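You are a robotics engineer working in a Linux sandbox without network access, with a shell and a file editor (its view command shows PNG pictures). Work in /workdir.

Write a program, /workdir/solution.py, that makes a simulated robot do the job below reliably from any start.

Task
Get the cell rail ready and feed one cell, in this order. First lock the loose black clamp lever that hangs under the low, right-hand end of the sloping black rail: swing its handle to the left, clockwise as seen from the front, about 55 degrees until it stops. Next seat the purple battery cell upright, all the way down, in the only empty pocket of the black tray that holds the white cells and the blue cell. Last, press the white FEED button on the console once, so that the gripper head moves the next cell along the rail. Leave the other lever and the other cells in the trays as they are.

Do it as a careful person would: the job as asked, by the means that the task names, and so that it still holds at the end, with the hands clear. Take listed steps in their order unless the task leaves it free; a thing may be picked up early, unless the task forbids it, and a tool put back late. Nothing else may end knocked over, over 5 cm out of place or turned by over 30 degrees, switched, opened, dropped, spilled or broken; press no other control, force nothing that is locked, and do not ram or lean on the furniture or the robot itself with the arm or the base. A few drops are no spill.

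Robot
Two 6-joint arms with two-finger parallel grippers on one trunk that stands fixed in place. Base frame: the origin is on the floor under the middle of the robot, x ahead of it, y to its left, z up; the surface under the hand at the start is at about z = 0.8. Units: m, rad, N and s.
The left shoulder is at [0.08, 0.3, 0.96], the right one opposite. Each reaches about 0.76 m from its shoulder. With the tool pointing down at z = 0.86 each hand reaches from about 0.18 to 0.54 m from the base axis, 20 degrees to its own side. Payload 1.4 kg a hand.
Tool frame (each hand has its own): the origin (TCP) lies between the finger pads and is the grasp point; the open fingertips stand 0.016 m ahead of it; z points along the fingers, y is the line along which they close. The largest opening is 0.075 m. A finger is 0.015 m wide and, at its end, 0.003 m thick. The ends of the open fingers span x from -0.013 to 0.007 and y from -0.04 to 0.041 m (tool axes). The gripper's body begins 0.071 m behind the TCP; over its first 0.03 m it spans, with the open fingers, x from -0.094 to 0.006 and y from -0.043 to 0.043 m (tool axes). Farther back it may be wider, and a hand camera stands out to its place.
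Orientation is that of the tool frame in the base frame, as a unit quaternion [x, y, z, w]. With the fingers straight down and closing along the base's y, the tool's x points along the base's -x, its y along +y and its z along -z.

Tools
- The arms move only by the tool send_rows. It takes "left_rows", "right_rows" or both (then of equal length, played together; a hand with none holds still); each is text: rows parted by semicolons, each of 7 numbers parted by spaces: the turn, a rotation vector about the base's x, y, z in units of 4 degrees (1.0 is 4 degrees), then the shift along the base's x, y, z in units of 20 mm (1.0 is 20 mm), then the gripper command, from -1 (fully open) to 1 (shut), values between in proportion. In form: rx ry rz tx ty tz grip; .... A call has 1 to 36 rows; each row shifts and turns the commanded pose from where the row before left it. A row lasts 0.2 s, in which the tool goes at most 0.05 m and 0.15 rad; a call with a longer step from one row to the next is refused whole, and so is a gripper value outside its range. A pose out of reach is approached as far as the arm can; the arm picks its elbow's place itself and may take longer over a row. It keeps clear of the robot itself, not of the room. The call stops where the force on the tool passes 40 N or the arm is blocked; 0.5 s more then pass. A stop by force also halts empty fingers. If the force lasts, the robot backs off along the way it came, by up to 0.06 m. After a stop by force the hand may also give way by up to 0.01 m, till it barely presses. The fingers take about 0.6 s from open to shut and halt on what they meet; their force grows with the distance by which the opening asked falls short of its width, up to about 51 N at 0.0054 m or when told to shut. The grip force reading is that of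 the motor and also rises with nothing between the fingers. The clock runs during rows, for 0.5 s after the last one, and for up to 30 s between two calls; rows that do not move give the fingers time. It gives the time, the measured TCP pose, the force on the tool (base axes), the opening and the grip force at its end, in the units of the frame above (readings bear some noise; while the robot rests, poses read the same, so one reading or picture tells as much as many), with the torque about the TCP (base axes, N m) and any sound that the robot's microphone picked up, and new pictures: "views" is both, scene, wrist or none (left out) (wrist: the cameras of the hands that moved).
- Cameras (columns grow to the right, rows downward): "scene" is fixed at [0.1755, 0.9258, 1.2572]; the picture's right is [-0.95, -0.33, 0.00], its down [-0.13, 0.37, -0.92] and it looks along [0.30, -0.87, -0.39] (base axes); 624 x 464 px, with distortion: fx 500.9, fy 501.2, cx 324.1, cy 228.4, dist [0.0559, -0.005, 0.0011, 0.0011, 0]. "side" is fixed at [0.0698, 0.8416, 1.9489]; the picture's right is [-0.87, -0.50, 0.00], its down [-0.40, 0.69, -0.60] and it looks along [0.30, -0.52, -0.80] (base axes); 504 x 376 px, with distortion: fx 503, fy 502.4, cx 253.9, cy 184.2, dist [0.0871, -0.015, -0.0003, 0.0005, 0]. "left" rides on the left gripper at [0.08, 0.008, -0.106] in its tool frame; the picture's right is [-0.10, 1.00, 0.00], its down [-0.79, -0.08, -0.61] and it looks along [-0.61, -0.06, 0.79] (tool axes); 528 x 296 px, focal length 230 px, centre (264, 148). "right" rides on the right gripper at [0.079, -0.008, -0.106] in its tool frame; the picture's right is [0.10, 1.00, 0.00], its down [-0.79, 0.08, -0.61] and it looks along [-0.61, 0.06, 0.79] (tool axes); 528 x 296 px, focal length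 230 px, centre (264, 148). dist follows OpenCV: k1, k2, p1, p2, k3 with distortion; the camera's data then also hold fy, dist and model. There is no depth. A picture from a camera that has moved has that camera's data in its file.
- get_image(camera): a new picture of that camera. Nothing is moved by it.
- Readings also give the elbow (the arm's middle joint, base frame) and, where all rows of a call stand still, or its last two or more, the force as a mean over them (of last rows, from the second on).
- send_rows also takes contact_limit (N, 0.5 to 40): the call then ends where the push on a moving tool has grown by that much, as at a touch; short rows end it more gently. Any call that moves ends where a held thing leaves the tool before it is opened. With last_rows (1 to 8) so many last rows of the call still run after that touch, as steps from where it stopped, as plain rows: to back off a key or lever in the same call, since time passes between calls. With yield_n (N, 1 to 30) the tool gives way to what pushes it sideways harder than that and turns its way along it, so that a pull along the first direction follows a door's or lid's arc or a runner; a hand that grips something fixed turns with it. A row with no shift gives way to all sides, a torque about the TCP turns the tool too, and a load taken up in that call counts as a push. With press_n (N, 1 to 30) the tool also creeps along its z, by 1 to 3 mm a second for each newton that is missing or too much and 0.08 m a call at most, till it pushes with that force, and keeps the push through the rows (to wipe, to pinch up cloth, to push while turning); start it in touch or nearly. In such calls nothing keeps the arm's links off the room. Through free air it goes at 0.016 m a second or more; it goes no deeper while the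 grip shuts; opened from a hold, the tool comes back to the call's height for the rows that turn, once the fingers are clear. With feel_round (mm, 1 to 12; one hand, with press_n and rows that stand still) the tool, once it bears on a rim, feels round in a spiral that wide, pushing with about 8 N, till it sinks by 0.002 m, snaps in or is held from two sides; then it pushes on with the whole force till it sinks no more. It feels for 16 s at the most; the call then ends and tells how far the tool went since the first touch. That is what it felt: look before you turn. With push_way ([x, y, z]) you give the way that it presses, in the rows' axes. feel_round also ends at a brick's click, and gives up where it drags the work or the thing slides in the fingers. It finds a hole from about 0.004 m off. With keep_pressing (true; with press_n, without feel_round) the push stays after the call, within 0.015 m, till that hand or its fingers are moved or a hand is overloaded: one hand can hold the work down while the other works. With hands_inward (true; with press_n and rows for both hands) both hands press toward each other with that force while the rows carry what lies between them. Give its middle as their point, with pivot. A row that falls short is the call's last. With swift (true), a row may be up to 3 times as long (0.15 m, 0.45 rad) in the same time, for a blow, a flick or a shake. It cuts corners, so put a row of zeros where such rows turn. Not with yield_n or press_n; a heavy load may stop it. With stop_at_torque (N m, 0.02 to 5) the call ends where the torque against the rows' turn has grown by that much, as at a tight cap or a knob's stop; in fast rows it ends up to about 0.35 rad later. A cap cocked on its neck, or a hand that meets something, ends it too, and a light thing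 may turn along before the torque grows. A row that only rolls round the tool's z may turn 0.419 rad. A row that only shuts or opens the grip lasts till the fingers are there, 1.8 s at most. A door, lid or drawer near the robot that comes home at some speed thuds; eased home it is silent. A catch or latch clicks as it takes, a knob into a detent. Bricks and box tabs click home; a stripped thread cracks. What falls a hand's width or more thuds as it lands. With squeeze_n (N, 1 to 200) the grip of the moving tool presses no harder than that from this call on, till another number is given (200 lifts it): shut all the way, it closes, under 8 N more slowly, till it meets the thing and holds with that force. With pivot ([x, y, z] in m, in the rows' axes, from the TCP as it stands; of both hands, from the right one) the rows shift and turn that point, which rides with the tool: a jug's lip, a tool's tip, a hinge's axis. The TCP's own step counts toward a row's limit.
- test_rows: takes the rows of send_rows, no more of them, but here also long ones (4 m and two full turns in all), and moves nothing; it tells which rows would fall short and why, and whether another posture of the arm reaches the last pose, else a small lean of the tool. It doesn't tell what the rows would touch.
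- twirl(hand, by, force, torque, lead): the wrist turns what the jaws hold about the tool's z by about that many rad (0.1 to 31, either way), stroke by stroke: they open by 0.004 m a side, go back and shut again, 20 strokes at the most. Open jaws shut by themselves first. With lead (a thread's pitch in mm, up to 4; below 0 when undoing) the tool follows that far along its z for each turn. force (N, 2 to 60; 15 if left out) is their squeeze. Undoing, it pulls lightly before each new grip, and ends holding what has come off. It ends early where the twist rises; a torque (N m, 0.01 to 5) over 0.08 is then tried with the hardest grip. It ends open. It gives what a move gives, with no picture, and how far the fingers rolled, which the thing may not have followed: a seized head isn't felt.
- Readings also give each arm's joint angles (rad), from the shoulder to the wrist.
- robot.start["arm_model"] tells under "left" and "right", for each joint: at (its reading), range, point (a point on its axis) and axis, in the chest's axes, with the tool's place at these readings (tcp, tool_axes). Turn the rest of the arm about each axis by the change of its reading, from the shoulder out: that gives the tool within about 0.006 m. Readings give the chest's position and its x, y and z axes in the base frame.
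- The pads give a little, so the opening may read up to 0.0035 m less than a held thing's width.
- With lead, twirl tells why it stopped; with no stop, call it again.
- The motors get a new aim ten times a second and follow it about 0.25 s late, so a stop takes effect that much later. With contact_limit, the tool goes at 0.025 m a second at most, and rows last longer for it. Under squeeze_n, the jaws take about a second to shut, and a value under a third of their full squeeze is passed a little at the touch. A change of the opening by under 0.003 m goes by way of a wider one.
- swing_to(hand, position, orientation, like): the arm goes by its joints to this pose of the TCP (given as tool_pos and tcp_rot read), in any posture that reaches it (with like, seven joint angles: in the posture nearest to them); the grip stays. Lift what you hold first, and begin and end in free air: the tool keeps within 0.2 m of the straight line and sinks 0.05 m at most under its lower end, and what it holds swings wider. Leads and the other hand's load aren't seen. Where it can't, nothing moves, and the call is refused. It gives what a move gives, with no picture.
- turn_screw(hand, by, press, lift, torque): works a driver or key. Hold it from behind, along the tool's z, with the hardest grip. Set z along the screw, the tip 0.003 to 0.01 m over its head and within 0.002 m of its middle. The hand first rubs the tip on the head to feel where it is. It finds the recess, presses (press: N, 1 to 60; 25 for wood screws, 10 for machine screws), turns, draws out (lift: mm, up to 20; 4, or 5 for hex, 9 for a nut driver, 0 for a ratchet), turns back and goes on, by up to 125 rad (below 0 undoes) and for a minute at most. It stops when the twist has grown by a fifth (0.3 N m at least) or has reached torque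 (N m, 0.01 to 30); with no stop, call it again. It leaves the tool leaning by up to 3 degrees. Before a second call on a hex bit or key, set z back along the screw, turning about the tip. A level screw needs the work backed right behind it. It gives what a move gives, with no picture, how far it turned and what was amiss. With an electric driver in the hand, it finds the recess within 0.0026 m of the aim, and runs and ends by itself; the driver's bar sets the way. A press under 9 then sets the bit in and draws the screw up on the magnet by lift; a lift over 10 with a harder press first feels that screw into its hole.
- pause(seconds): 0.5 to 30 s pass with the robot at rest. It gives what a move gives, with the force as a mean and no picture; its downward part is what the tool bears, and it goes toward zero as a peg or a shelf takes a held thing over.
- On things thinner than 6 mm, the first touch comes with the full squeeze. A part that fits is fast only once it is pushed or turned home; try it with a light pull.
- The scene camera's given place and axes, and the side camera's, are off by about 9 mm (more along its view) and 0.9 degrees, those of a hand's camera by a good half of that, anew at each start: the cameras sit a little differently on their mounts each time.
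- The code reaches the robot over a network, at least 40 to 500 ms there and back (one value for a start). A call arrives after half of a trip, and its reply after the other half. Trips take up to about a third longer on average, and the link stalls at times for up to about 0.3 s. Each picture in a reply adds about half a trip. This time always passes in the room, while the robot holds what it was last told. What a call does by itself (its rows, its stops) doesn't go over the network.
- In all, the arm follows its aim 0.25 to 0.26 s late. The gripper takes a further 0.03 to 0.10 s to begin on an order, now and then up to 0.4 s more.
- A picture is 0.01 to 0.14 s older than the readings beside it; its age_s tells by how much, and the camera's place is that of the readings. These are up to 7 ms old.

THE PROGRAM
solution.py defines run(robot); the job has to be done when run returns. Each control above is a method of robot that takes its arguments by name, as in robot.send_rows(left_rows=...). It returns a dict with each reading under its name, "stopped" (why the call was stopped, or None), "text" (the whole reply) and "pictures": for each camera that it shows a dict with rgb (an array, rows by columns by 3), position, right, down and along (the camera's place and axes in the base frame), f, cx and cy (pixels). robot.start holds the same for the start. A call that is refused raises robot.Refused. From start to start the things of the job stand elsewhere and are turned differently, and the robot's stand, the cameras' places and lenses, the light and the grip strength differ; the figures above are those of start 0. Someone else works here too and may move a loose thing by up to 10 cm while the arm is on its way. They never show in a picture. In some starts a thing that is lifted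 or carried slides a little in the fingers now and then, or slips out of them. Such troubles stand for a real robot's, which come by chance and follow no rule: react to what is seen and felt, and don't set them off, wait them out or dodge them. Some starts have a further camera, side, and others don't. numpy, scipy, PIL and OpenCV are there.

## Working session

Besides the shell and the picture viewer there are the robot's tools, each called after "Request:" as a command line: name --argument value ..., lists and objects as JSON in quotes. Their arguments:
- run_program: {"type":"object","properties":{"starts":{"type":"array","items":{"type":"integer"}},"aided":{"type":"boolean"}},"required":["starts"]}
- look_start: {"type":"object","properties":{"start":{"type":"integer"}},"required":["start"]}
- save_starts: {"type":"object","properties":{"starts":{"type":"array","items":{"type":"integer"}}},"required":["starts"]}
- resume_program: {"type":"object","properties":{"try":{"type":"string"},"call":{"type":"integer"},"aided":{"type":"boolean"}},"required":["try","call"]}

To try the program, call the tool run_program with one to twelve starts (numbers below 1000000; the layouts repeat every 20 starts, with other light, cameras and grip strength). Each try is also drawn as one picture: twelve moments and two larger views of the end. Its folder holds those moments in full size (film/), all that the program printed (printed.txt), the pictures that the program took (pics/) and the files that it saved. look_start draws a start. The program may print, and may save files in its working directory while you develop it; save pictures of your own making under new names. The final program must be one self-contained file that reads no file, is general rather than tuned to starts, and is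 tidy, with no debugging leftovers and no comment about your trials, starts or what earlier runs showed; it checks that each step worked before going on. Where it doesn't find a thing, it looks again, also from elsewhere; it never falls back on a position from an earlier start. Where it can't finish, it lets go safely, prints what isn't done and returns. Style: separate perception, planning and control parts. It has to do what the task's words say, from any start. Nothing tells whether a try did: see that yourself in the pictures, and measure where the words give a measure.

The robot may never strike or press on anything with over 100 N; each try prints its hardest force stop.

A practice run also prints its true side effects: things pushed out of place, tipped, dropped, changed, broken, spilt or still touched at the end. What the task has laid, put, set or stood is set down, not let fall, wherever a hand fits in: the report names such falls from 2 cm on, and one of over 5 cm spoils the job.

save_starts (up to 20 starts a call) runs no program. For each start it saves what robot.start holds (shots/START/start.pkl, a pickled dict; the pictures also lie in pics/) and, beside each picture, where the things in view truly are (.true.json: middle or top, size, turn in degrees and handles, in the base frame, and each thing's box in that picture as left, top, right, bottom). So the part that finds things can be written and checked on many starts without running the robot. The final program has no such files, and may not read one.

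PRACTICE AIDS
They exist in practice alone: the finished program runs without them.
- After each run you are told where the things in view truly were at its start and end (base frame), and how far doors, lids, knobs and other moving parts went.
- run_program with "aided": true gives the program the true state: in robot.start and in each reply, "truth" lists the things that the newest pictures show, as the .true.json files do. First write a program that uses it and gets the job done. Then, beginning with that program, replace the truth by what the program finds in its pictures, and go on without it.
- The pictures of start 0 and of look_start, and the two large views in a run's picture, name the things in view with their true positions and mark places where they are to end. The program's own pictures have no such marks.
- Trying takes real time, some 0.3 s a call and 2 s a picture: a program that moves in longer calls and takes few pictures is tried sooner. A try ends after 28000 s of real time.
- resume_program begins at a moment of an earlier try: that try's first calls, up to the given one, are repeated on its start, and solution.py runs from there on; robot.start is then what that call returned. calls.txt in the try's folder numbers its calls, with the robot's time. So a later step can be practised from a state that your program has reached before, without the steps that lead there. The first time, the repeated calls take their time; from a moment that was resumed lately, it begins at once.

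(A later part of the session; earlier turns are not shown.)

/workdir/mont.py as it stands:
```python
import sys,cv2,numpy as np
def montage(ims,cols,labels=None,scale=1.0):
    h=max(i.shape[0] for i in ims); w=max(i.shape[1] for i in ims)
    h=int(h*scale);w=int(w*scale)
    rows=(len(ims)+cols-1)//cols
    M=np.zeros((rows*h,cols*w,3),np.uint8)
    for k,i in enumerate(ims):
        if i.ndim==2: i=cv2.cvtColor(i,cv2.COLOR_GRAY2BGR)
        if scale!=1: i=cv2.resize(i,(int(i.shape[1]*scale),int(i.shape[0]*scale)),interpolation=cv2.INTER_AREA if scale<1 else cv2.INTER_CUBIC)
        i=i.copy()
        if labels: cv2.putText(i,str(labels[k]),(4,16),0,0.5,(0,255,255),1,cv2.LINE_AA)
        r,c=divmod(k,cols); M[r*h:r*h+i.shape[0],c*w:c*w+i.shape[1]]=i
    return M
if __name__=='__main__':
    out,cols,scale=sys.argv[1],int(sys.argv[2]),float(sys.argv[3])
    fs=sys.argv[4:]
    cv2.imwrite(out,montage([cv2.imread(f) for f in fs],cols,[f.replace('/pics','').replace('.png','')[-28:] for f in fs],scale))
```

```bash
cd /workdir; ls runs/004_start2 runs/004_start2/*/ ; head -c 2500 runs/004_start2/printed.txt; head -c 800 runs/004_start2/calls.txt; python3 mont.py v/a.png 4 1 runs/004_start2/pics/*right.png;python3 mont.py v/b.png 4 1 runs/004_start0/pics/*left.png
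```

```text
runs/004_start2:
calls.txt
film
film.png
log.pkl
pics
printed.txt
solution.py

runs/004_start2/film/:
00_0s.png
01_7s.png
02_7s.png
03_13s.png
04_20s.png
05_27s.png
06_27s.png
07_30s.png
08_36s.png
09_41s.png
10_41s.png
11_45s.png

runs/004_start2/pics/:
000_left.json
000_left.png
000_right.json
000_right.png
000_scene.json
000_scene.png
000_side.json
000_side.png
001_right.json
001_right.png
004_right.json
004_right.png
006_right.json
006_right.png
007_right.json
007_right.png
008_right.json
008_right.png
010_right.json
010_right.png
011_right.json
011_right.png
012_right.json
012_right.png
014_right.json
014_right.png
015_right.json
015_right.png
016_right.json
016_right.png
018_right.json
018_right.png
019_right.json
019_right.png
019_scene.json
019_scene.png
021_right.json
021_right.png
023_right.json
023_right.png
024_right.json
024_right.png
025_right.json
025_right.png
025_scene.json
025_scene.png
026_side.json
026_side.png
027_right.json
027_right.png
1  t 1.8 cmd [ 0.39 -0.3   0.99] err mm [-0.5 -0.4 -5.8] deg [0.34 0.8  0.11] F [-3.6, 0.8, -3.5] w 0.0751 None
time_s: 1.8
left_tool_pos: [0.3968, 0.2971, 0.8866]
left_tcp_rot: [0.005, 1.0, -0.004, 0.0]
left_contact_force: [0.7, -0.8, 0.2]
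left_torque: [0.0, -0.04, 0.0]
left_width: 0.0751
left_grip_force: 0.1
left_joint angles: [0.005, 0.464, 0.0, 1.625, 1.052, 1.564, -0.005]
left_elbow: [0.198, 0.2988, 1.196]
right_tool_pos: [0.3895, -0.3004, 0.9842]
right_tcp_rot: [-0.001, 1.0, 0.003, -0.007]
right_contact_force: [-3.6, 0.8, -3.5]
right_torque: [0.01, -0.05, -0.02]
right_width: 0.0751
right_grip_force: 0.0
right_joint angles: [-0.003, 0.41, 0.0, 1.314, 1.431, 1.566, -0.005]
right_elbow: [0.1851, -0.3001, 1.2022]
right joints allow a turn about the tool's z of: [2.094, -2.094]
chest position: [-0.0, 0.0001, 0.9601]
chest axes: [[1.0, 0.0, 0.0], [0.0, 1.0, 0.0], [0.0, 0.0, 1.0]]
['stopped', 'text', 'time_s', 'left_tool_pos', 'left_tcp_rot', 'left_contact_force', 'left_torque', 'left_width', 'left_grip_force', 'left_joint angles', 'left_elbow', 'right_tool_pos', 'right_tcp_rot', 'right_contact_force', 'right_torque', 'right_width', 'right_grip_force', 'right_joint angles', 'right_elbow', "right joints allow a turn about the tool's z of", 'chest position', 'chest axes', 'truth', 'pictures']
2  t 3.5 cmd [ 0.39 -0.3   0.99] err mm [-0.3 -0.5 -5.6] deg [0.34 0.69 0.11] F [-0.2, -0.4, -2.5] w 0.0751 None
3  t 5.0 cmd [ 0.39 -0.3   0.99] err mm [-0.2 -0.5 -5.5] deg [0.34 0.69 0.11] F [0.6, -0.7, -2.2] w 0.0751 None
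4  t 6.9 cmd [ 0.27 -0.3   0.99] err mm [ 1.7 -0.6 -0.3] deg [0.   0.   0.11] F [1.2, -1.4, 0.6] w 0.0751 None
5  t 9.0 cmd [ 0.27 -0.3   0.99] err mm [ 1.5 -0.9 -0.4] deg [0.11 0.   0.11] F [2.6, 0.4, 0.9] w 0.056 None
6  t 11.0 cmd [ 0.27 -0.3   0.99] err mm [ 1.5 -0.7 -0.5] deg [0.11 0.   0.11] F [2.7, 0.2, 1.3] w 0.038 None
7  t 13.0 cmd [ 0.27 -0.3   0.99] err mm [ 1.5 -0.6 -0.5] deg [0.11 0.   0.11] F [1.1, 0.2, 1.0] w 0.0191 None
8  t 15.1 cmd [ 0.27 -0.3   0.99] err mm [ 1.4 -0.6 -0.5] deg [0.11 0.   0.11] F [1.5, 0.4, 1.0] w 0.0 None
9  t 17.3 cmd [ 0.27 -0.3   0.99] err mm [ 1.4 -0.6 -0.5] deg [0.11 0.   0.11] F [1.1, -0.4, 1.6] w 0.0751 None
10  t 19.8 cmd [ 0.42 -0.3   1.06] err mm [-1.   0.1  0.3] deg [ 0.   -0.17  0.  ] F [1.1, -0.5, 1.3] w 0.0751 None
11  t 22.2 cmd [ 0.5   -0.159  1.02 ] err mm [-1.3 -0.9  3.1] deg [ 0.1  -0.44 -0.5 ] F [-6.5, -2.4, -2.7] w 0.0751 None
12  t 24.1 cmd [ 0.53  -0.139  0.95 ] err mm [-2.8 -3.2  3.2] deg 1 1.8 s send_rows
2 3.5 s send_rows
3 5.0 s send_rows
4 6.9 s send_rows
5 9.0 s send_rows
6 11.0 s send_rows
7 13.0 s send_rows
8 15.1 s send_rows
9 17.3 s send_rows
10 19.8 s send_rows
11 22.2 s send_rows
12 24.1 s send_rows
13 26.7 s send_rows
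14 28.5 s send_rows
15 30.1 s send_rows
16 32.2 s send_rows
17 35.6 s send_rows
18 37.6 s send_rows
19 39.5 s send_rows
20 40.9 s send_rows
21 41.4 s get_image
22 44.4 s send_rows
```

View /workdir/v/a.png

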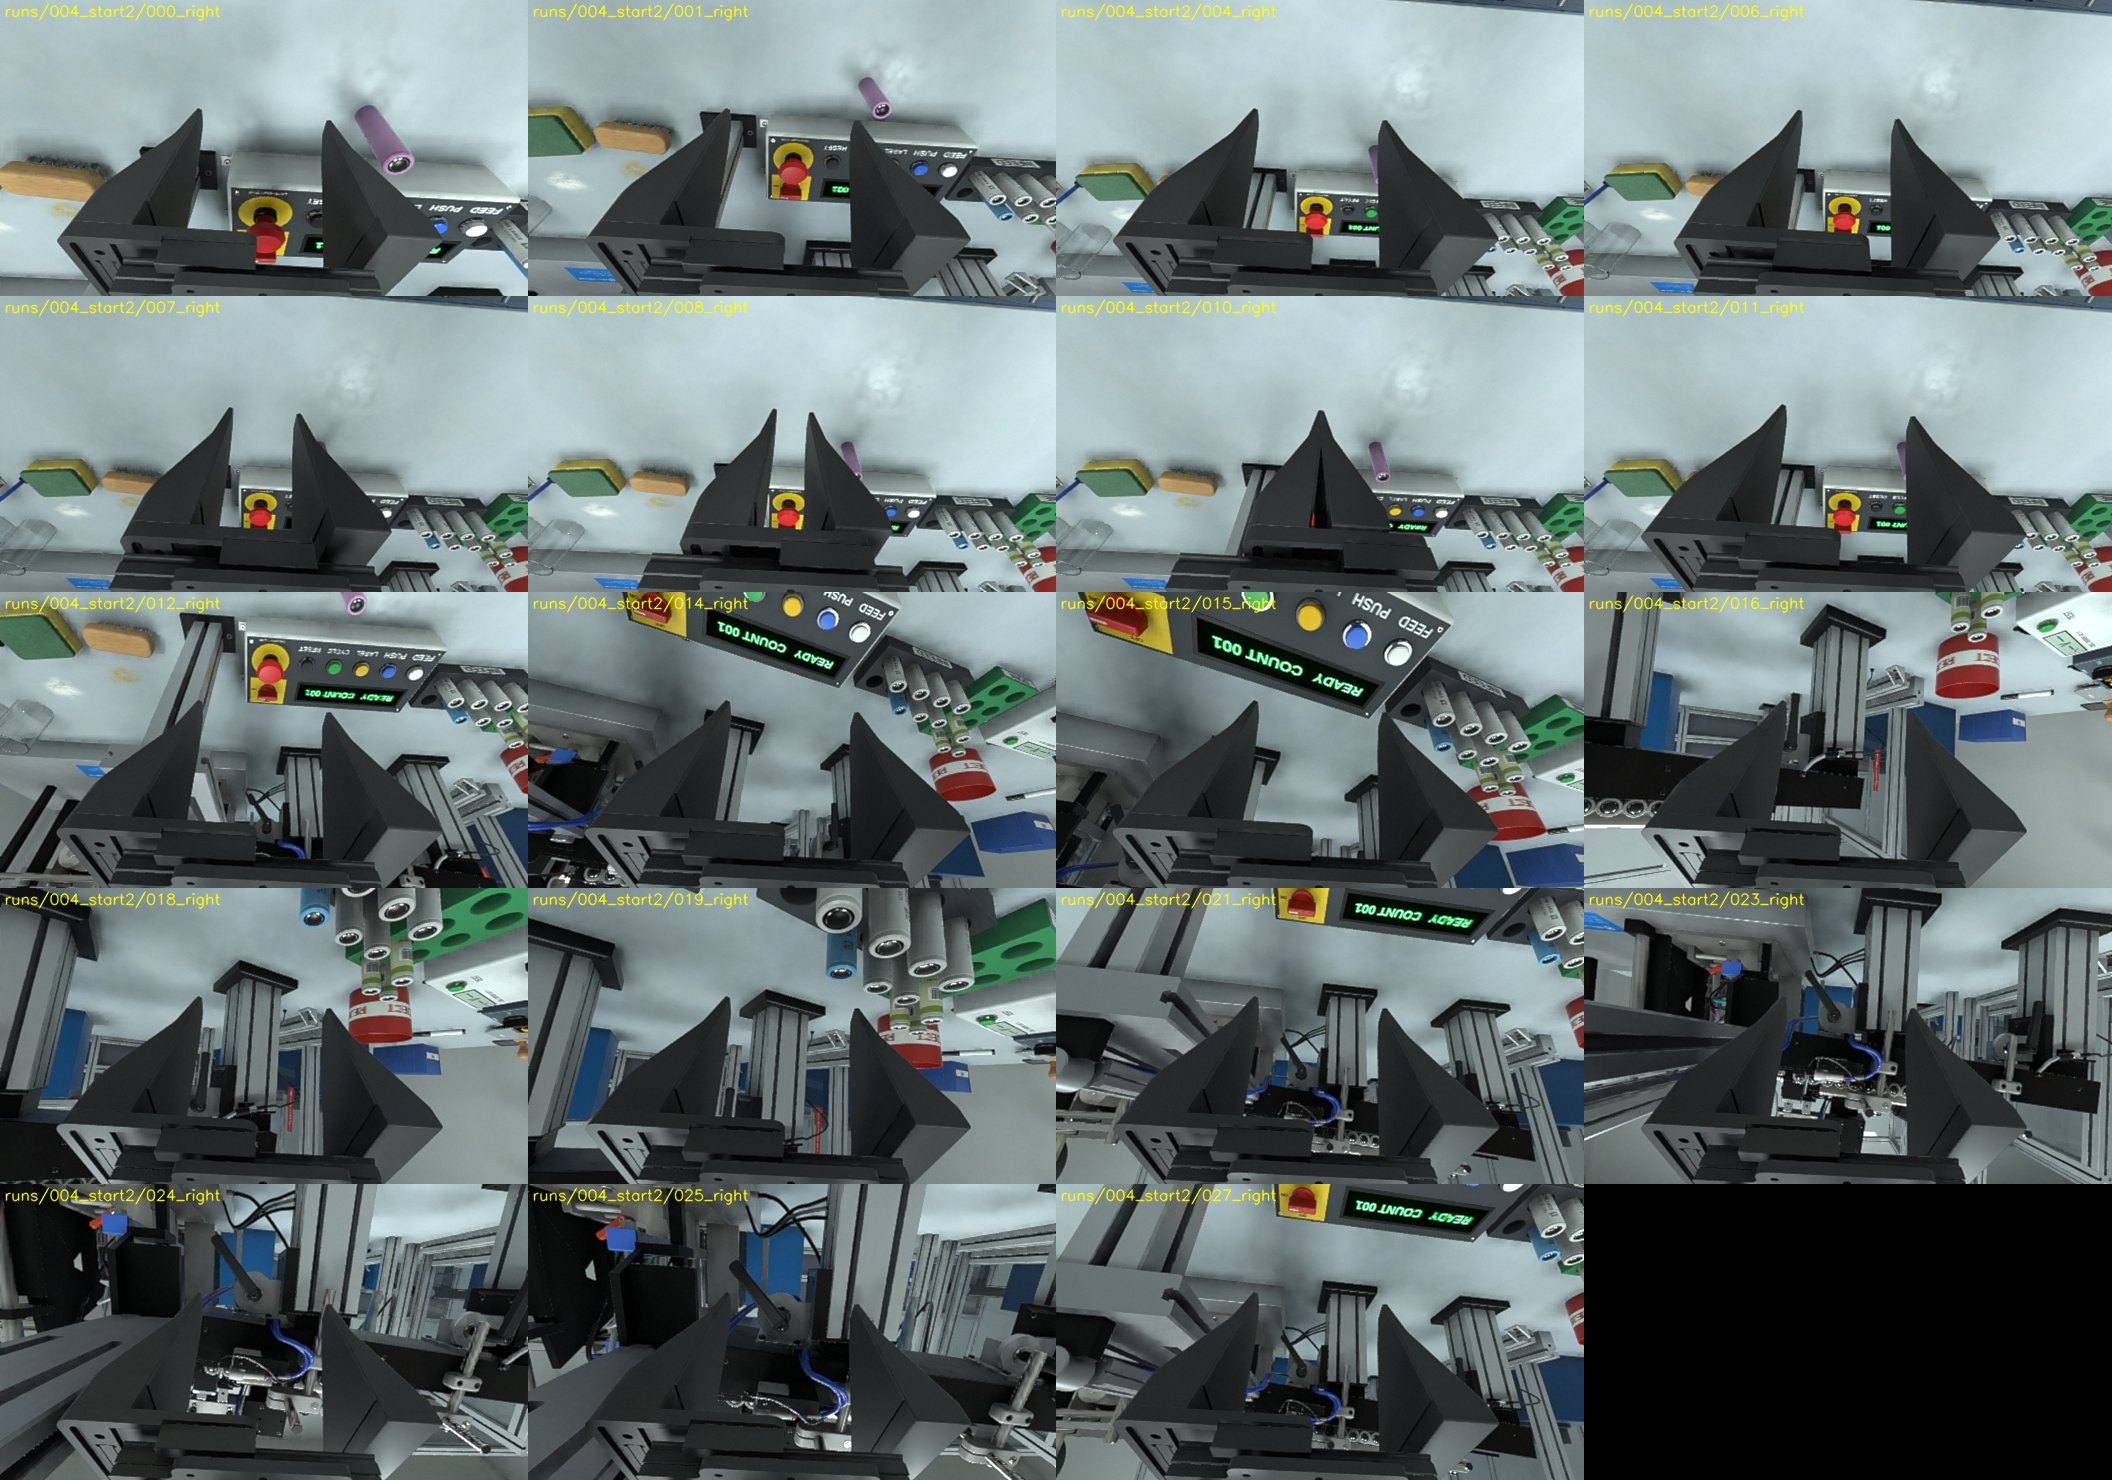

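View /workdir/v/b.png

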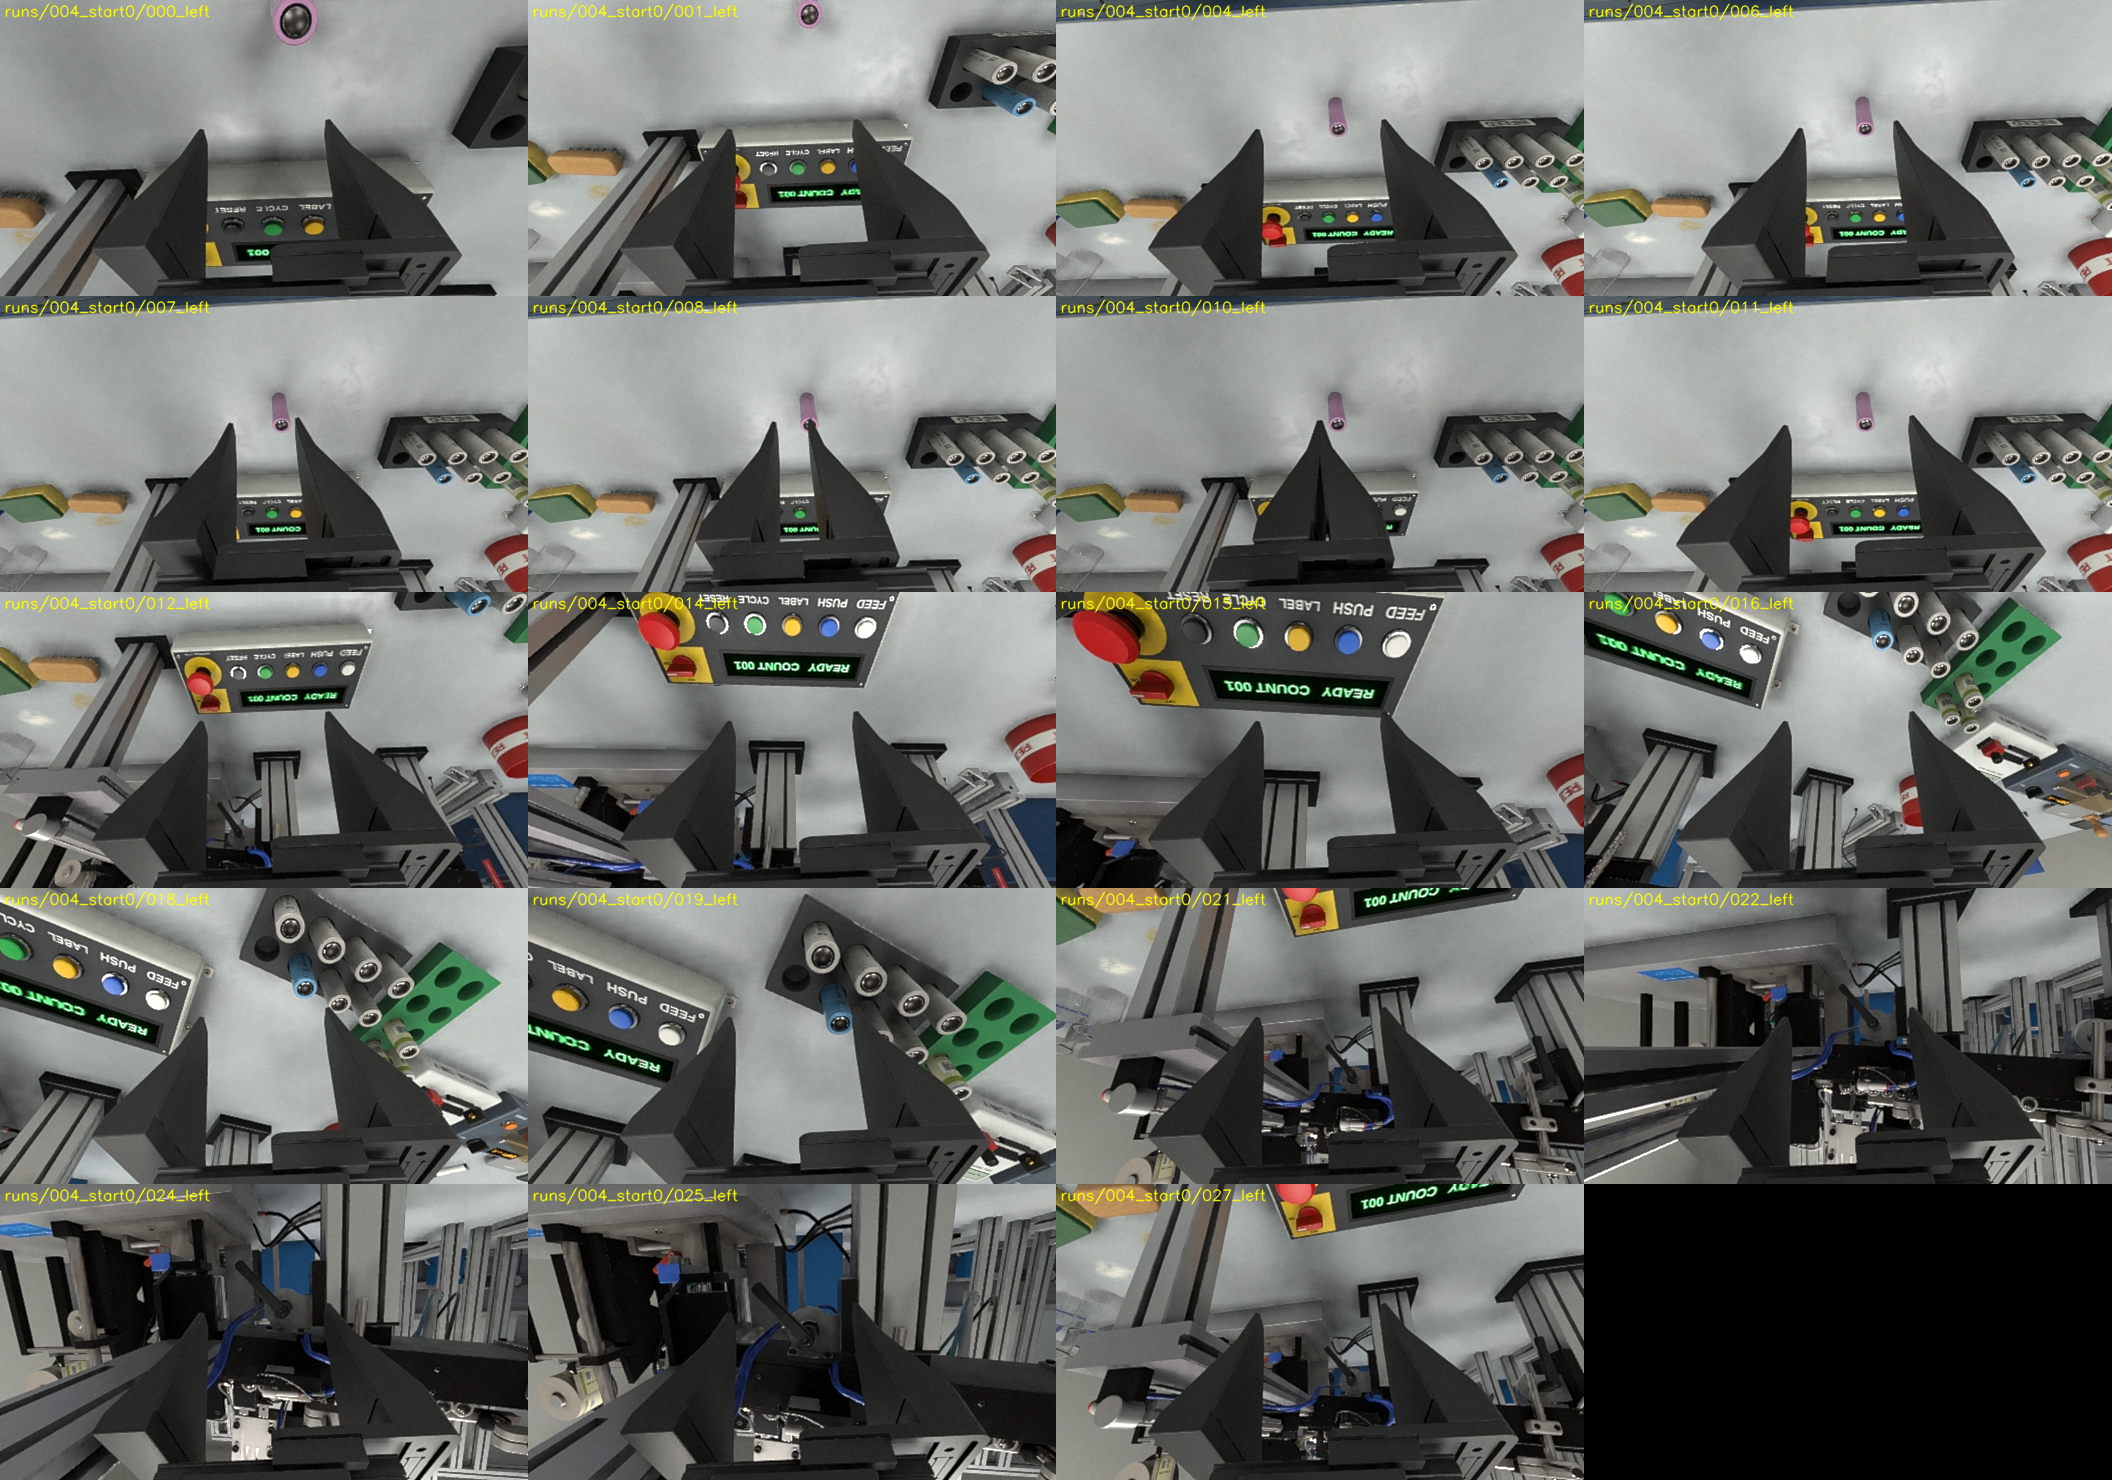

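View /workdir/runs/004_start2/film.png

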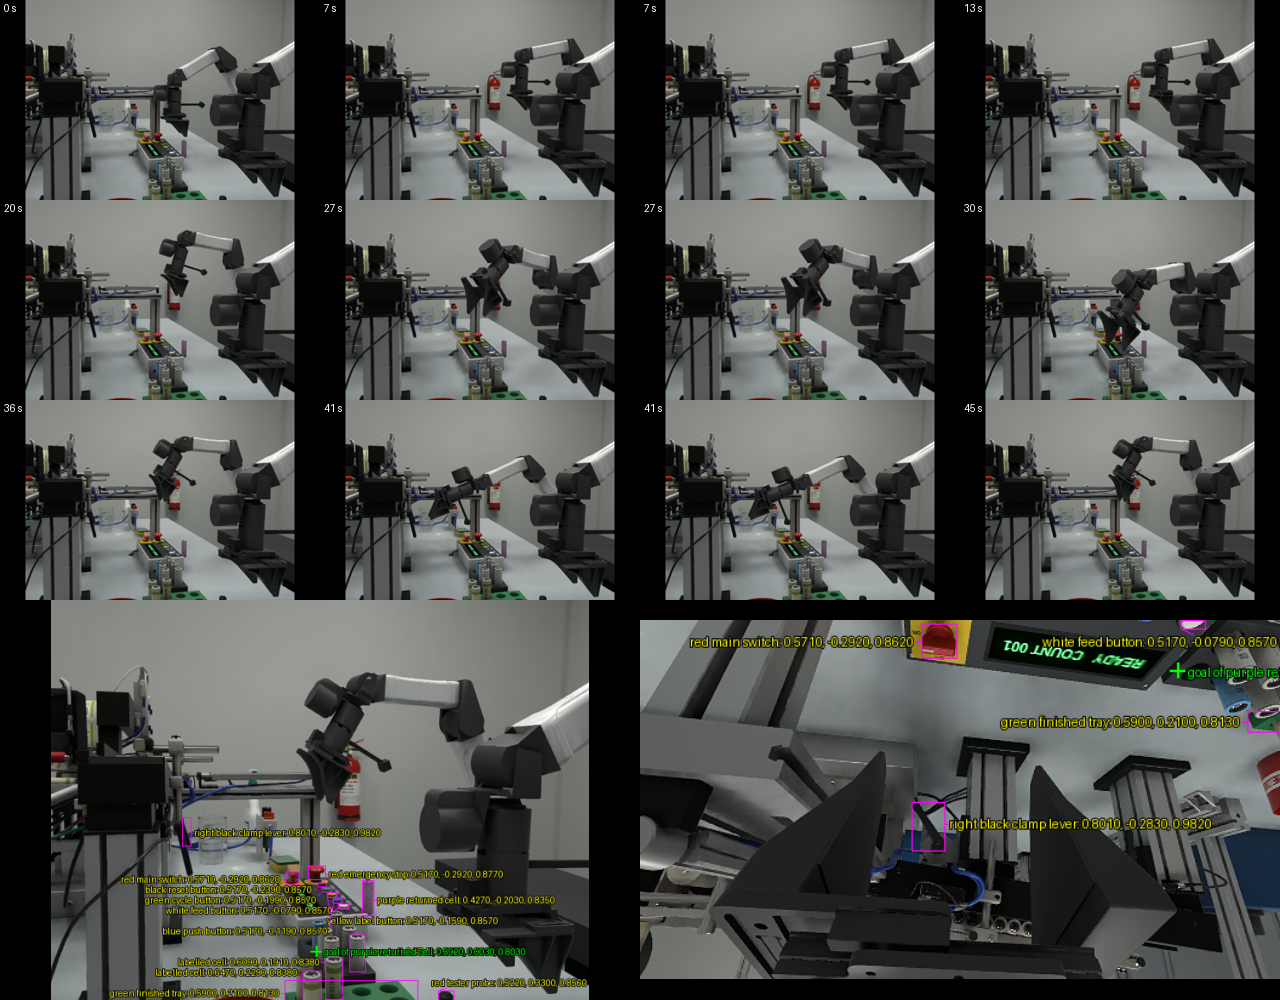

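```bash
cd /workdir; python3 mont.py v/a.png 2 2 runs/004_start0/pics/{012,015,019,025}_left.png runs/004_start2/pics/{010,025}_right.png
```

```text
(no output)
```

View /workdir/v/a.png

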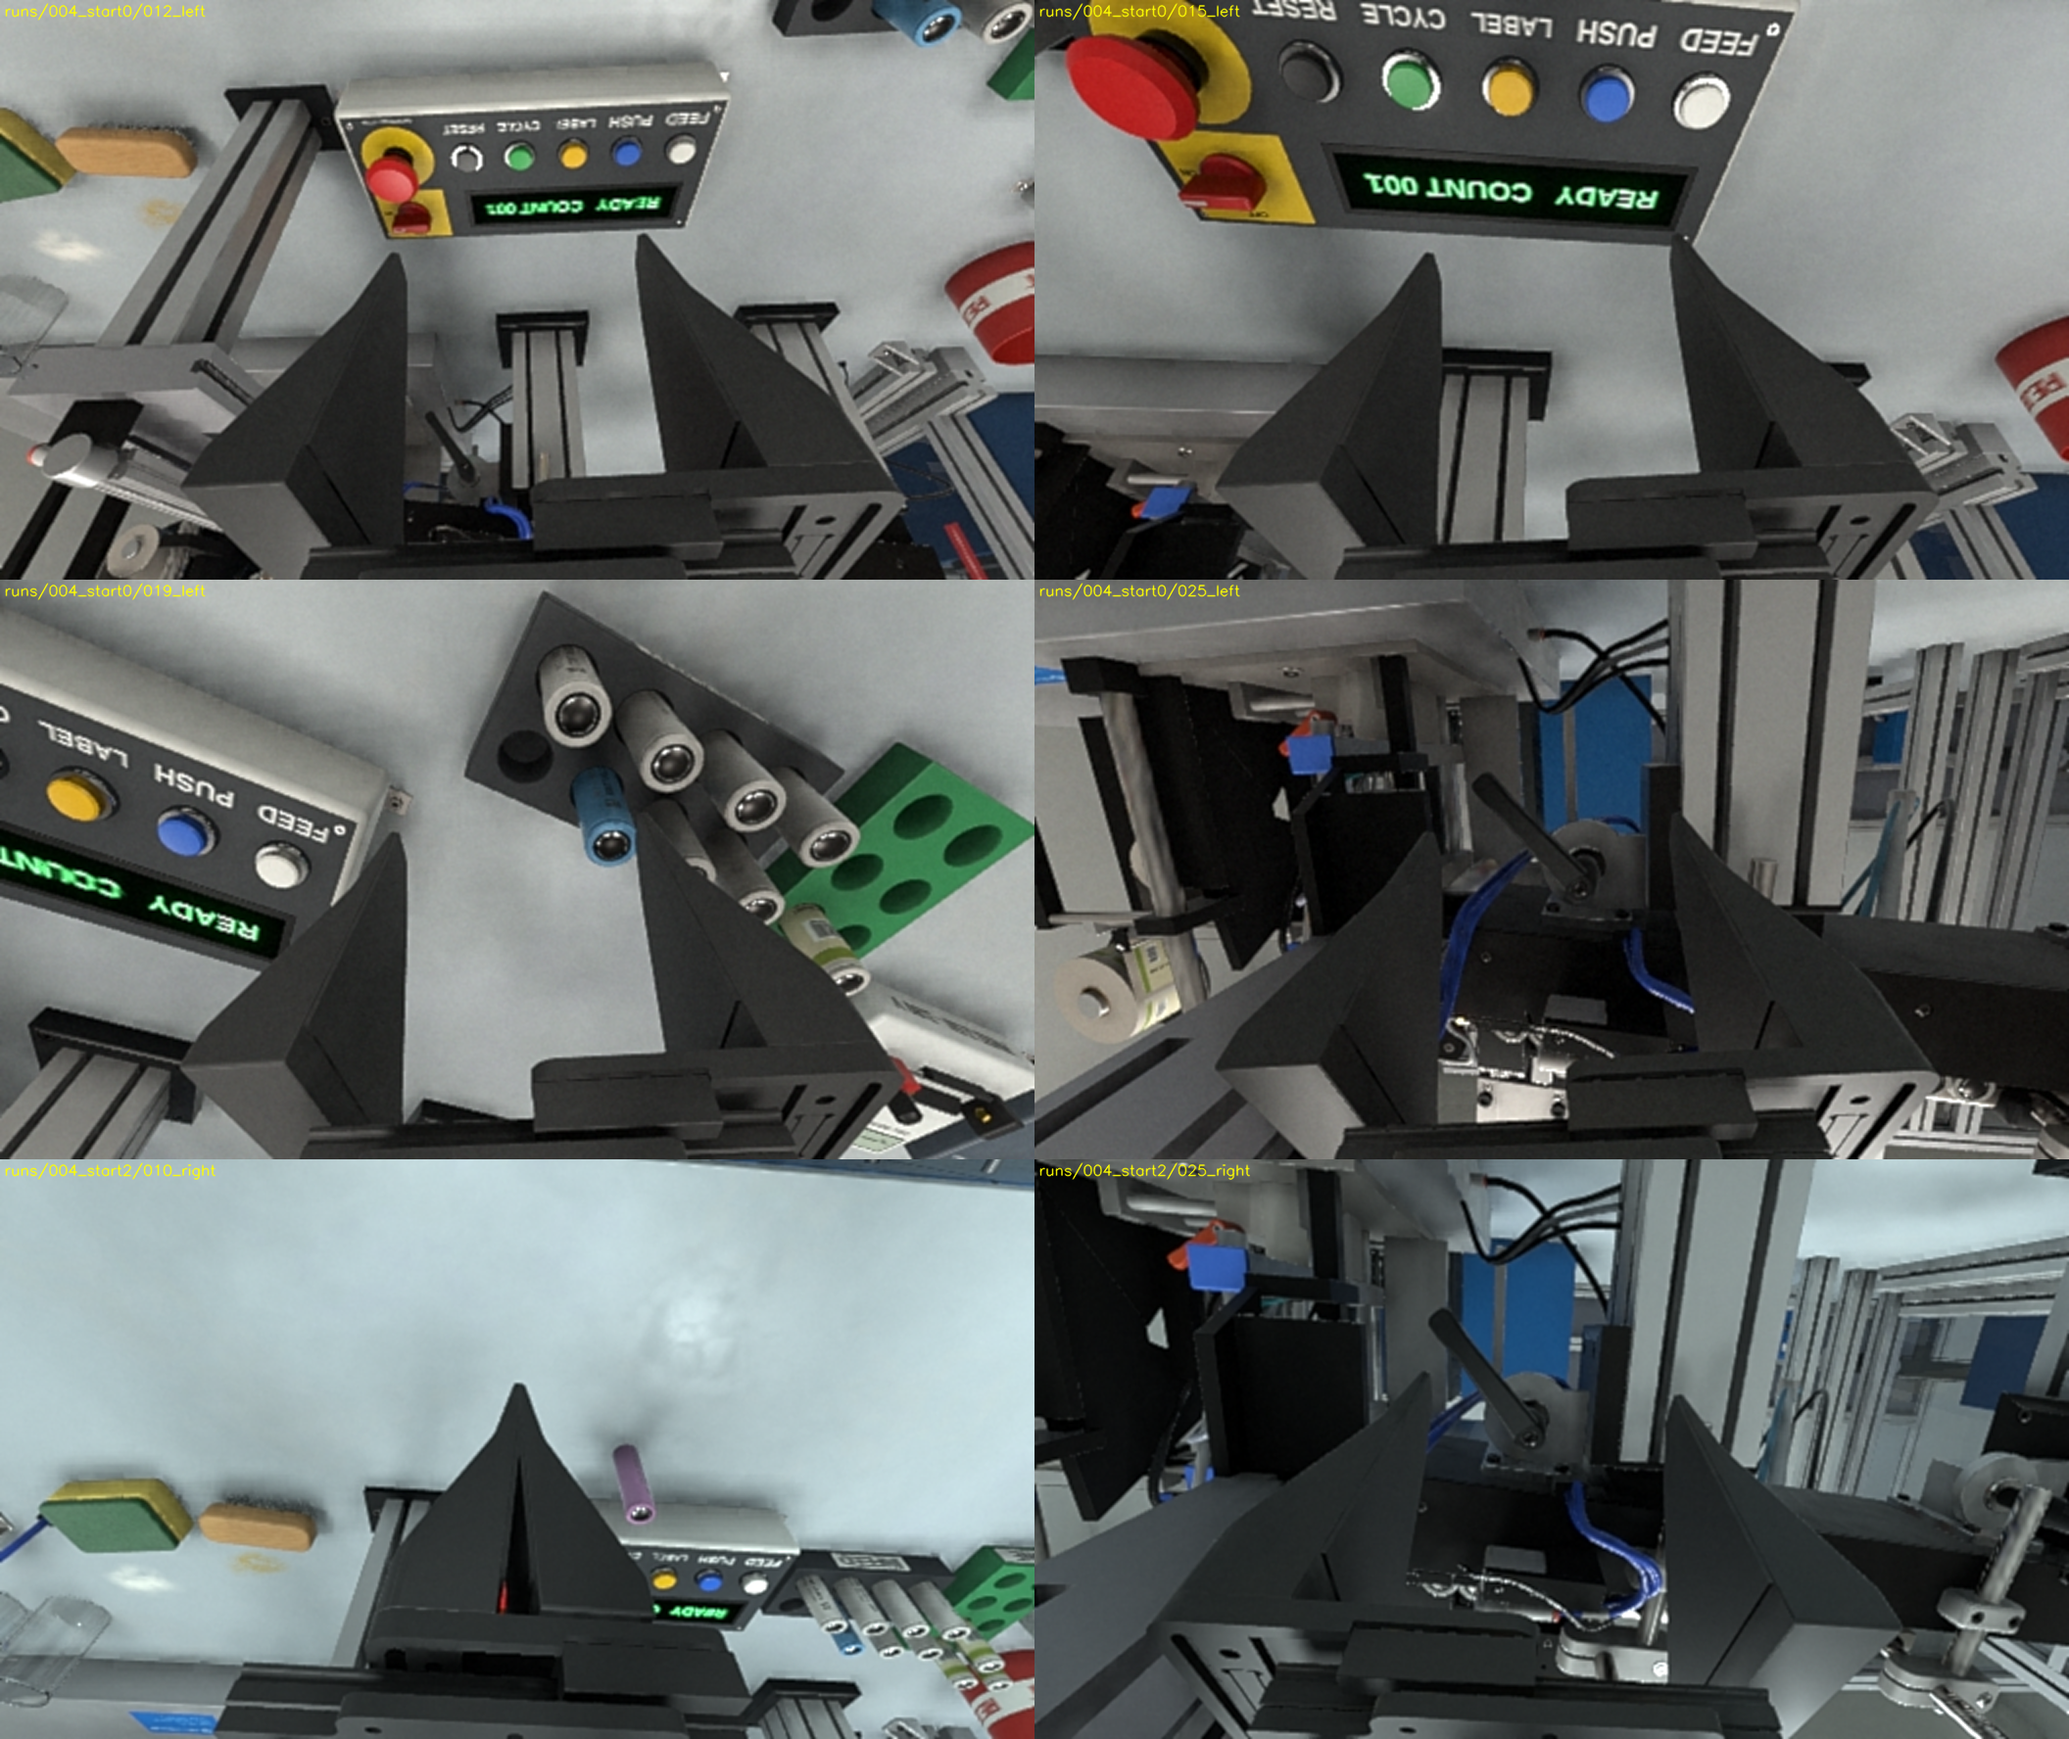

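```bash
cd /workdir; cat > zoom.py <<'E'
import sys,cv2,numpy as np
def zoom(im,x0,y0,x1,y1,s,gamma=1.0,grid=10):
    c=im[y0:y1,x0:x1]
    c=(255*(c/255.)**gamma).astype(np.uint8)
    c=cv2.resize(c,None,fx=s,fy=s,interpolation=cv2.INTER_CUBIC)
    if grid:
      for x in range((x0+grid-1)//grid*grid,x1,grid):
        X=int((x-x0+.5)*s); cv2.putText(c,str(x),(X-10,10),0,.35,(0,255,255),1)
        for y in range((y0+grid-1)//grid*grid,y1,grid):
            Y=int((y-y0+.5)*s); cv2.circle(c,(X,Y),1,(0,255,255),-1)
      for y in range((y0+grid-1)//grid*grid,y1,grid):
        cv2.putText(c,str(y),(0,int((y-y0+.5)*s)+4),0,.35,(0,255,255),1)
    return c
if __name__=='__main__':
    a=sys.argv; cv2.imwrite(a[1],zoom(cv2.imread(a[2]),*map(int,a[3:7]),float(a[7]),float(a[8]) if len(a)>8 else 1))
E
python3 zoom.py v/a.png runs/004_start2/pics/011_right.png 40 95 460 296 4.8 .6;python3 zoom.py v/b.png runs/004_start2/pics/010_right.png 100 95 420 296 5 .6; python3 zoom.py v/c.png shots/2/pics/000_scene.png 280 130 624 464 4 .6
```

```text
(no output)
```

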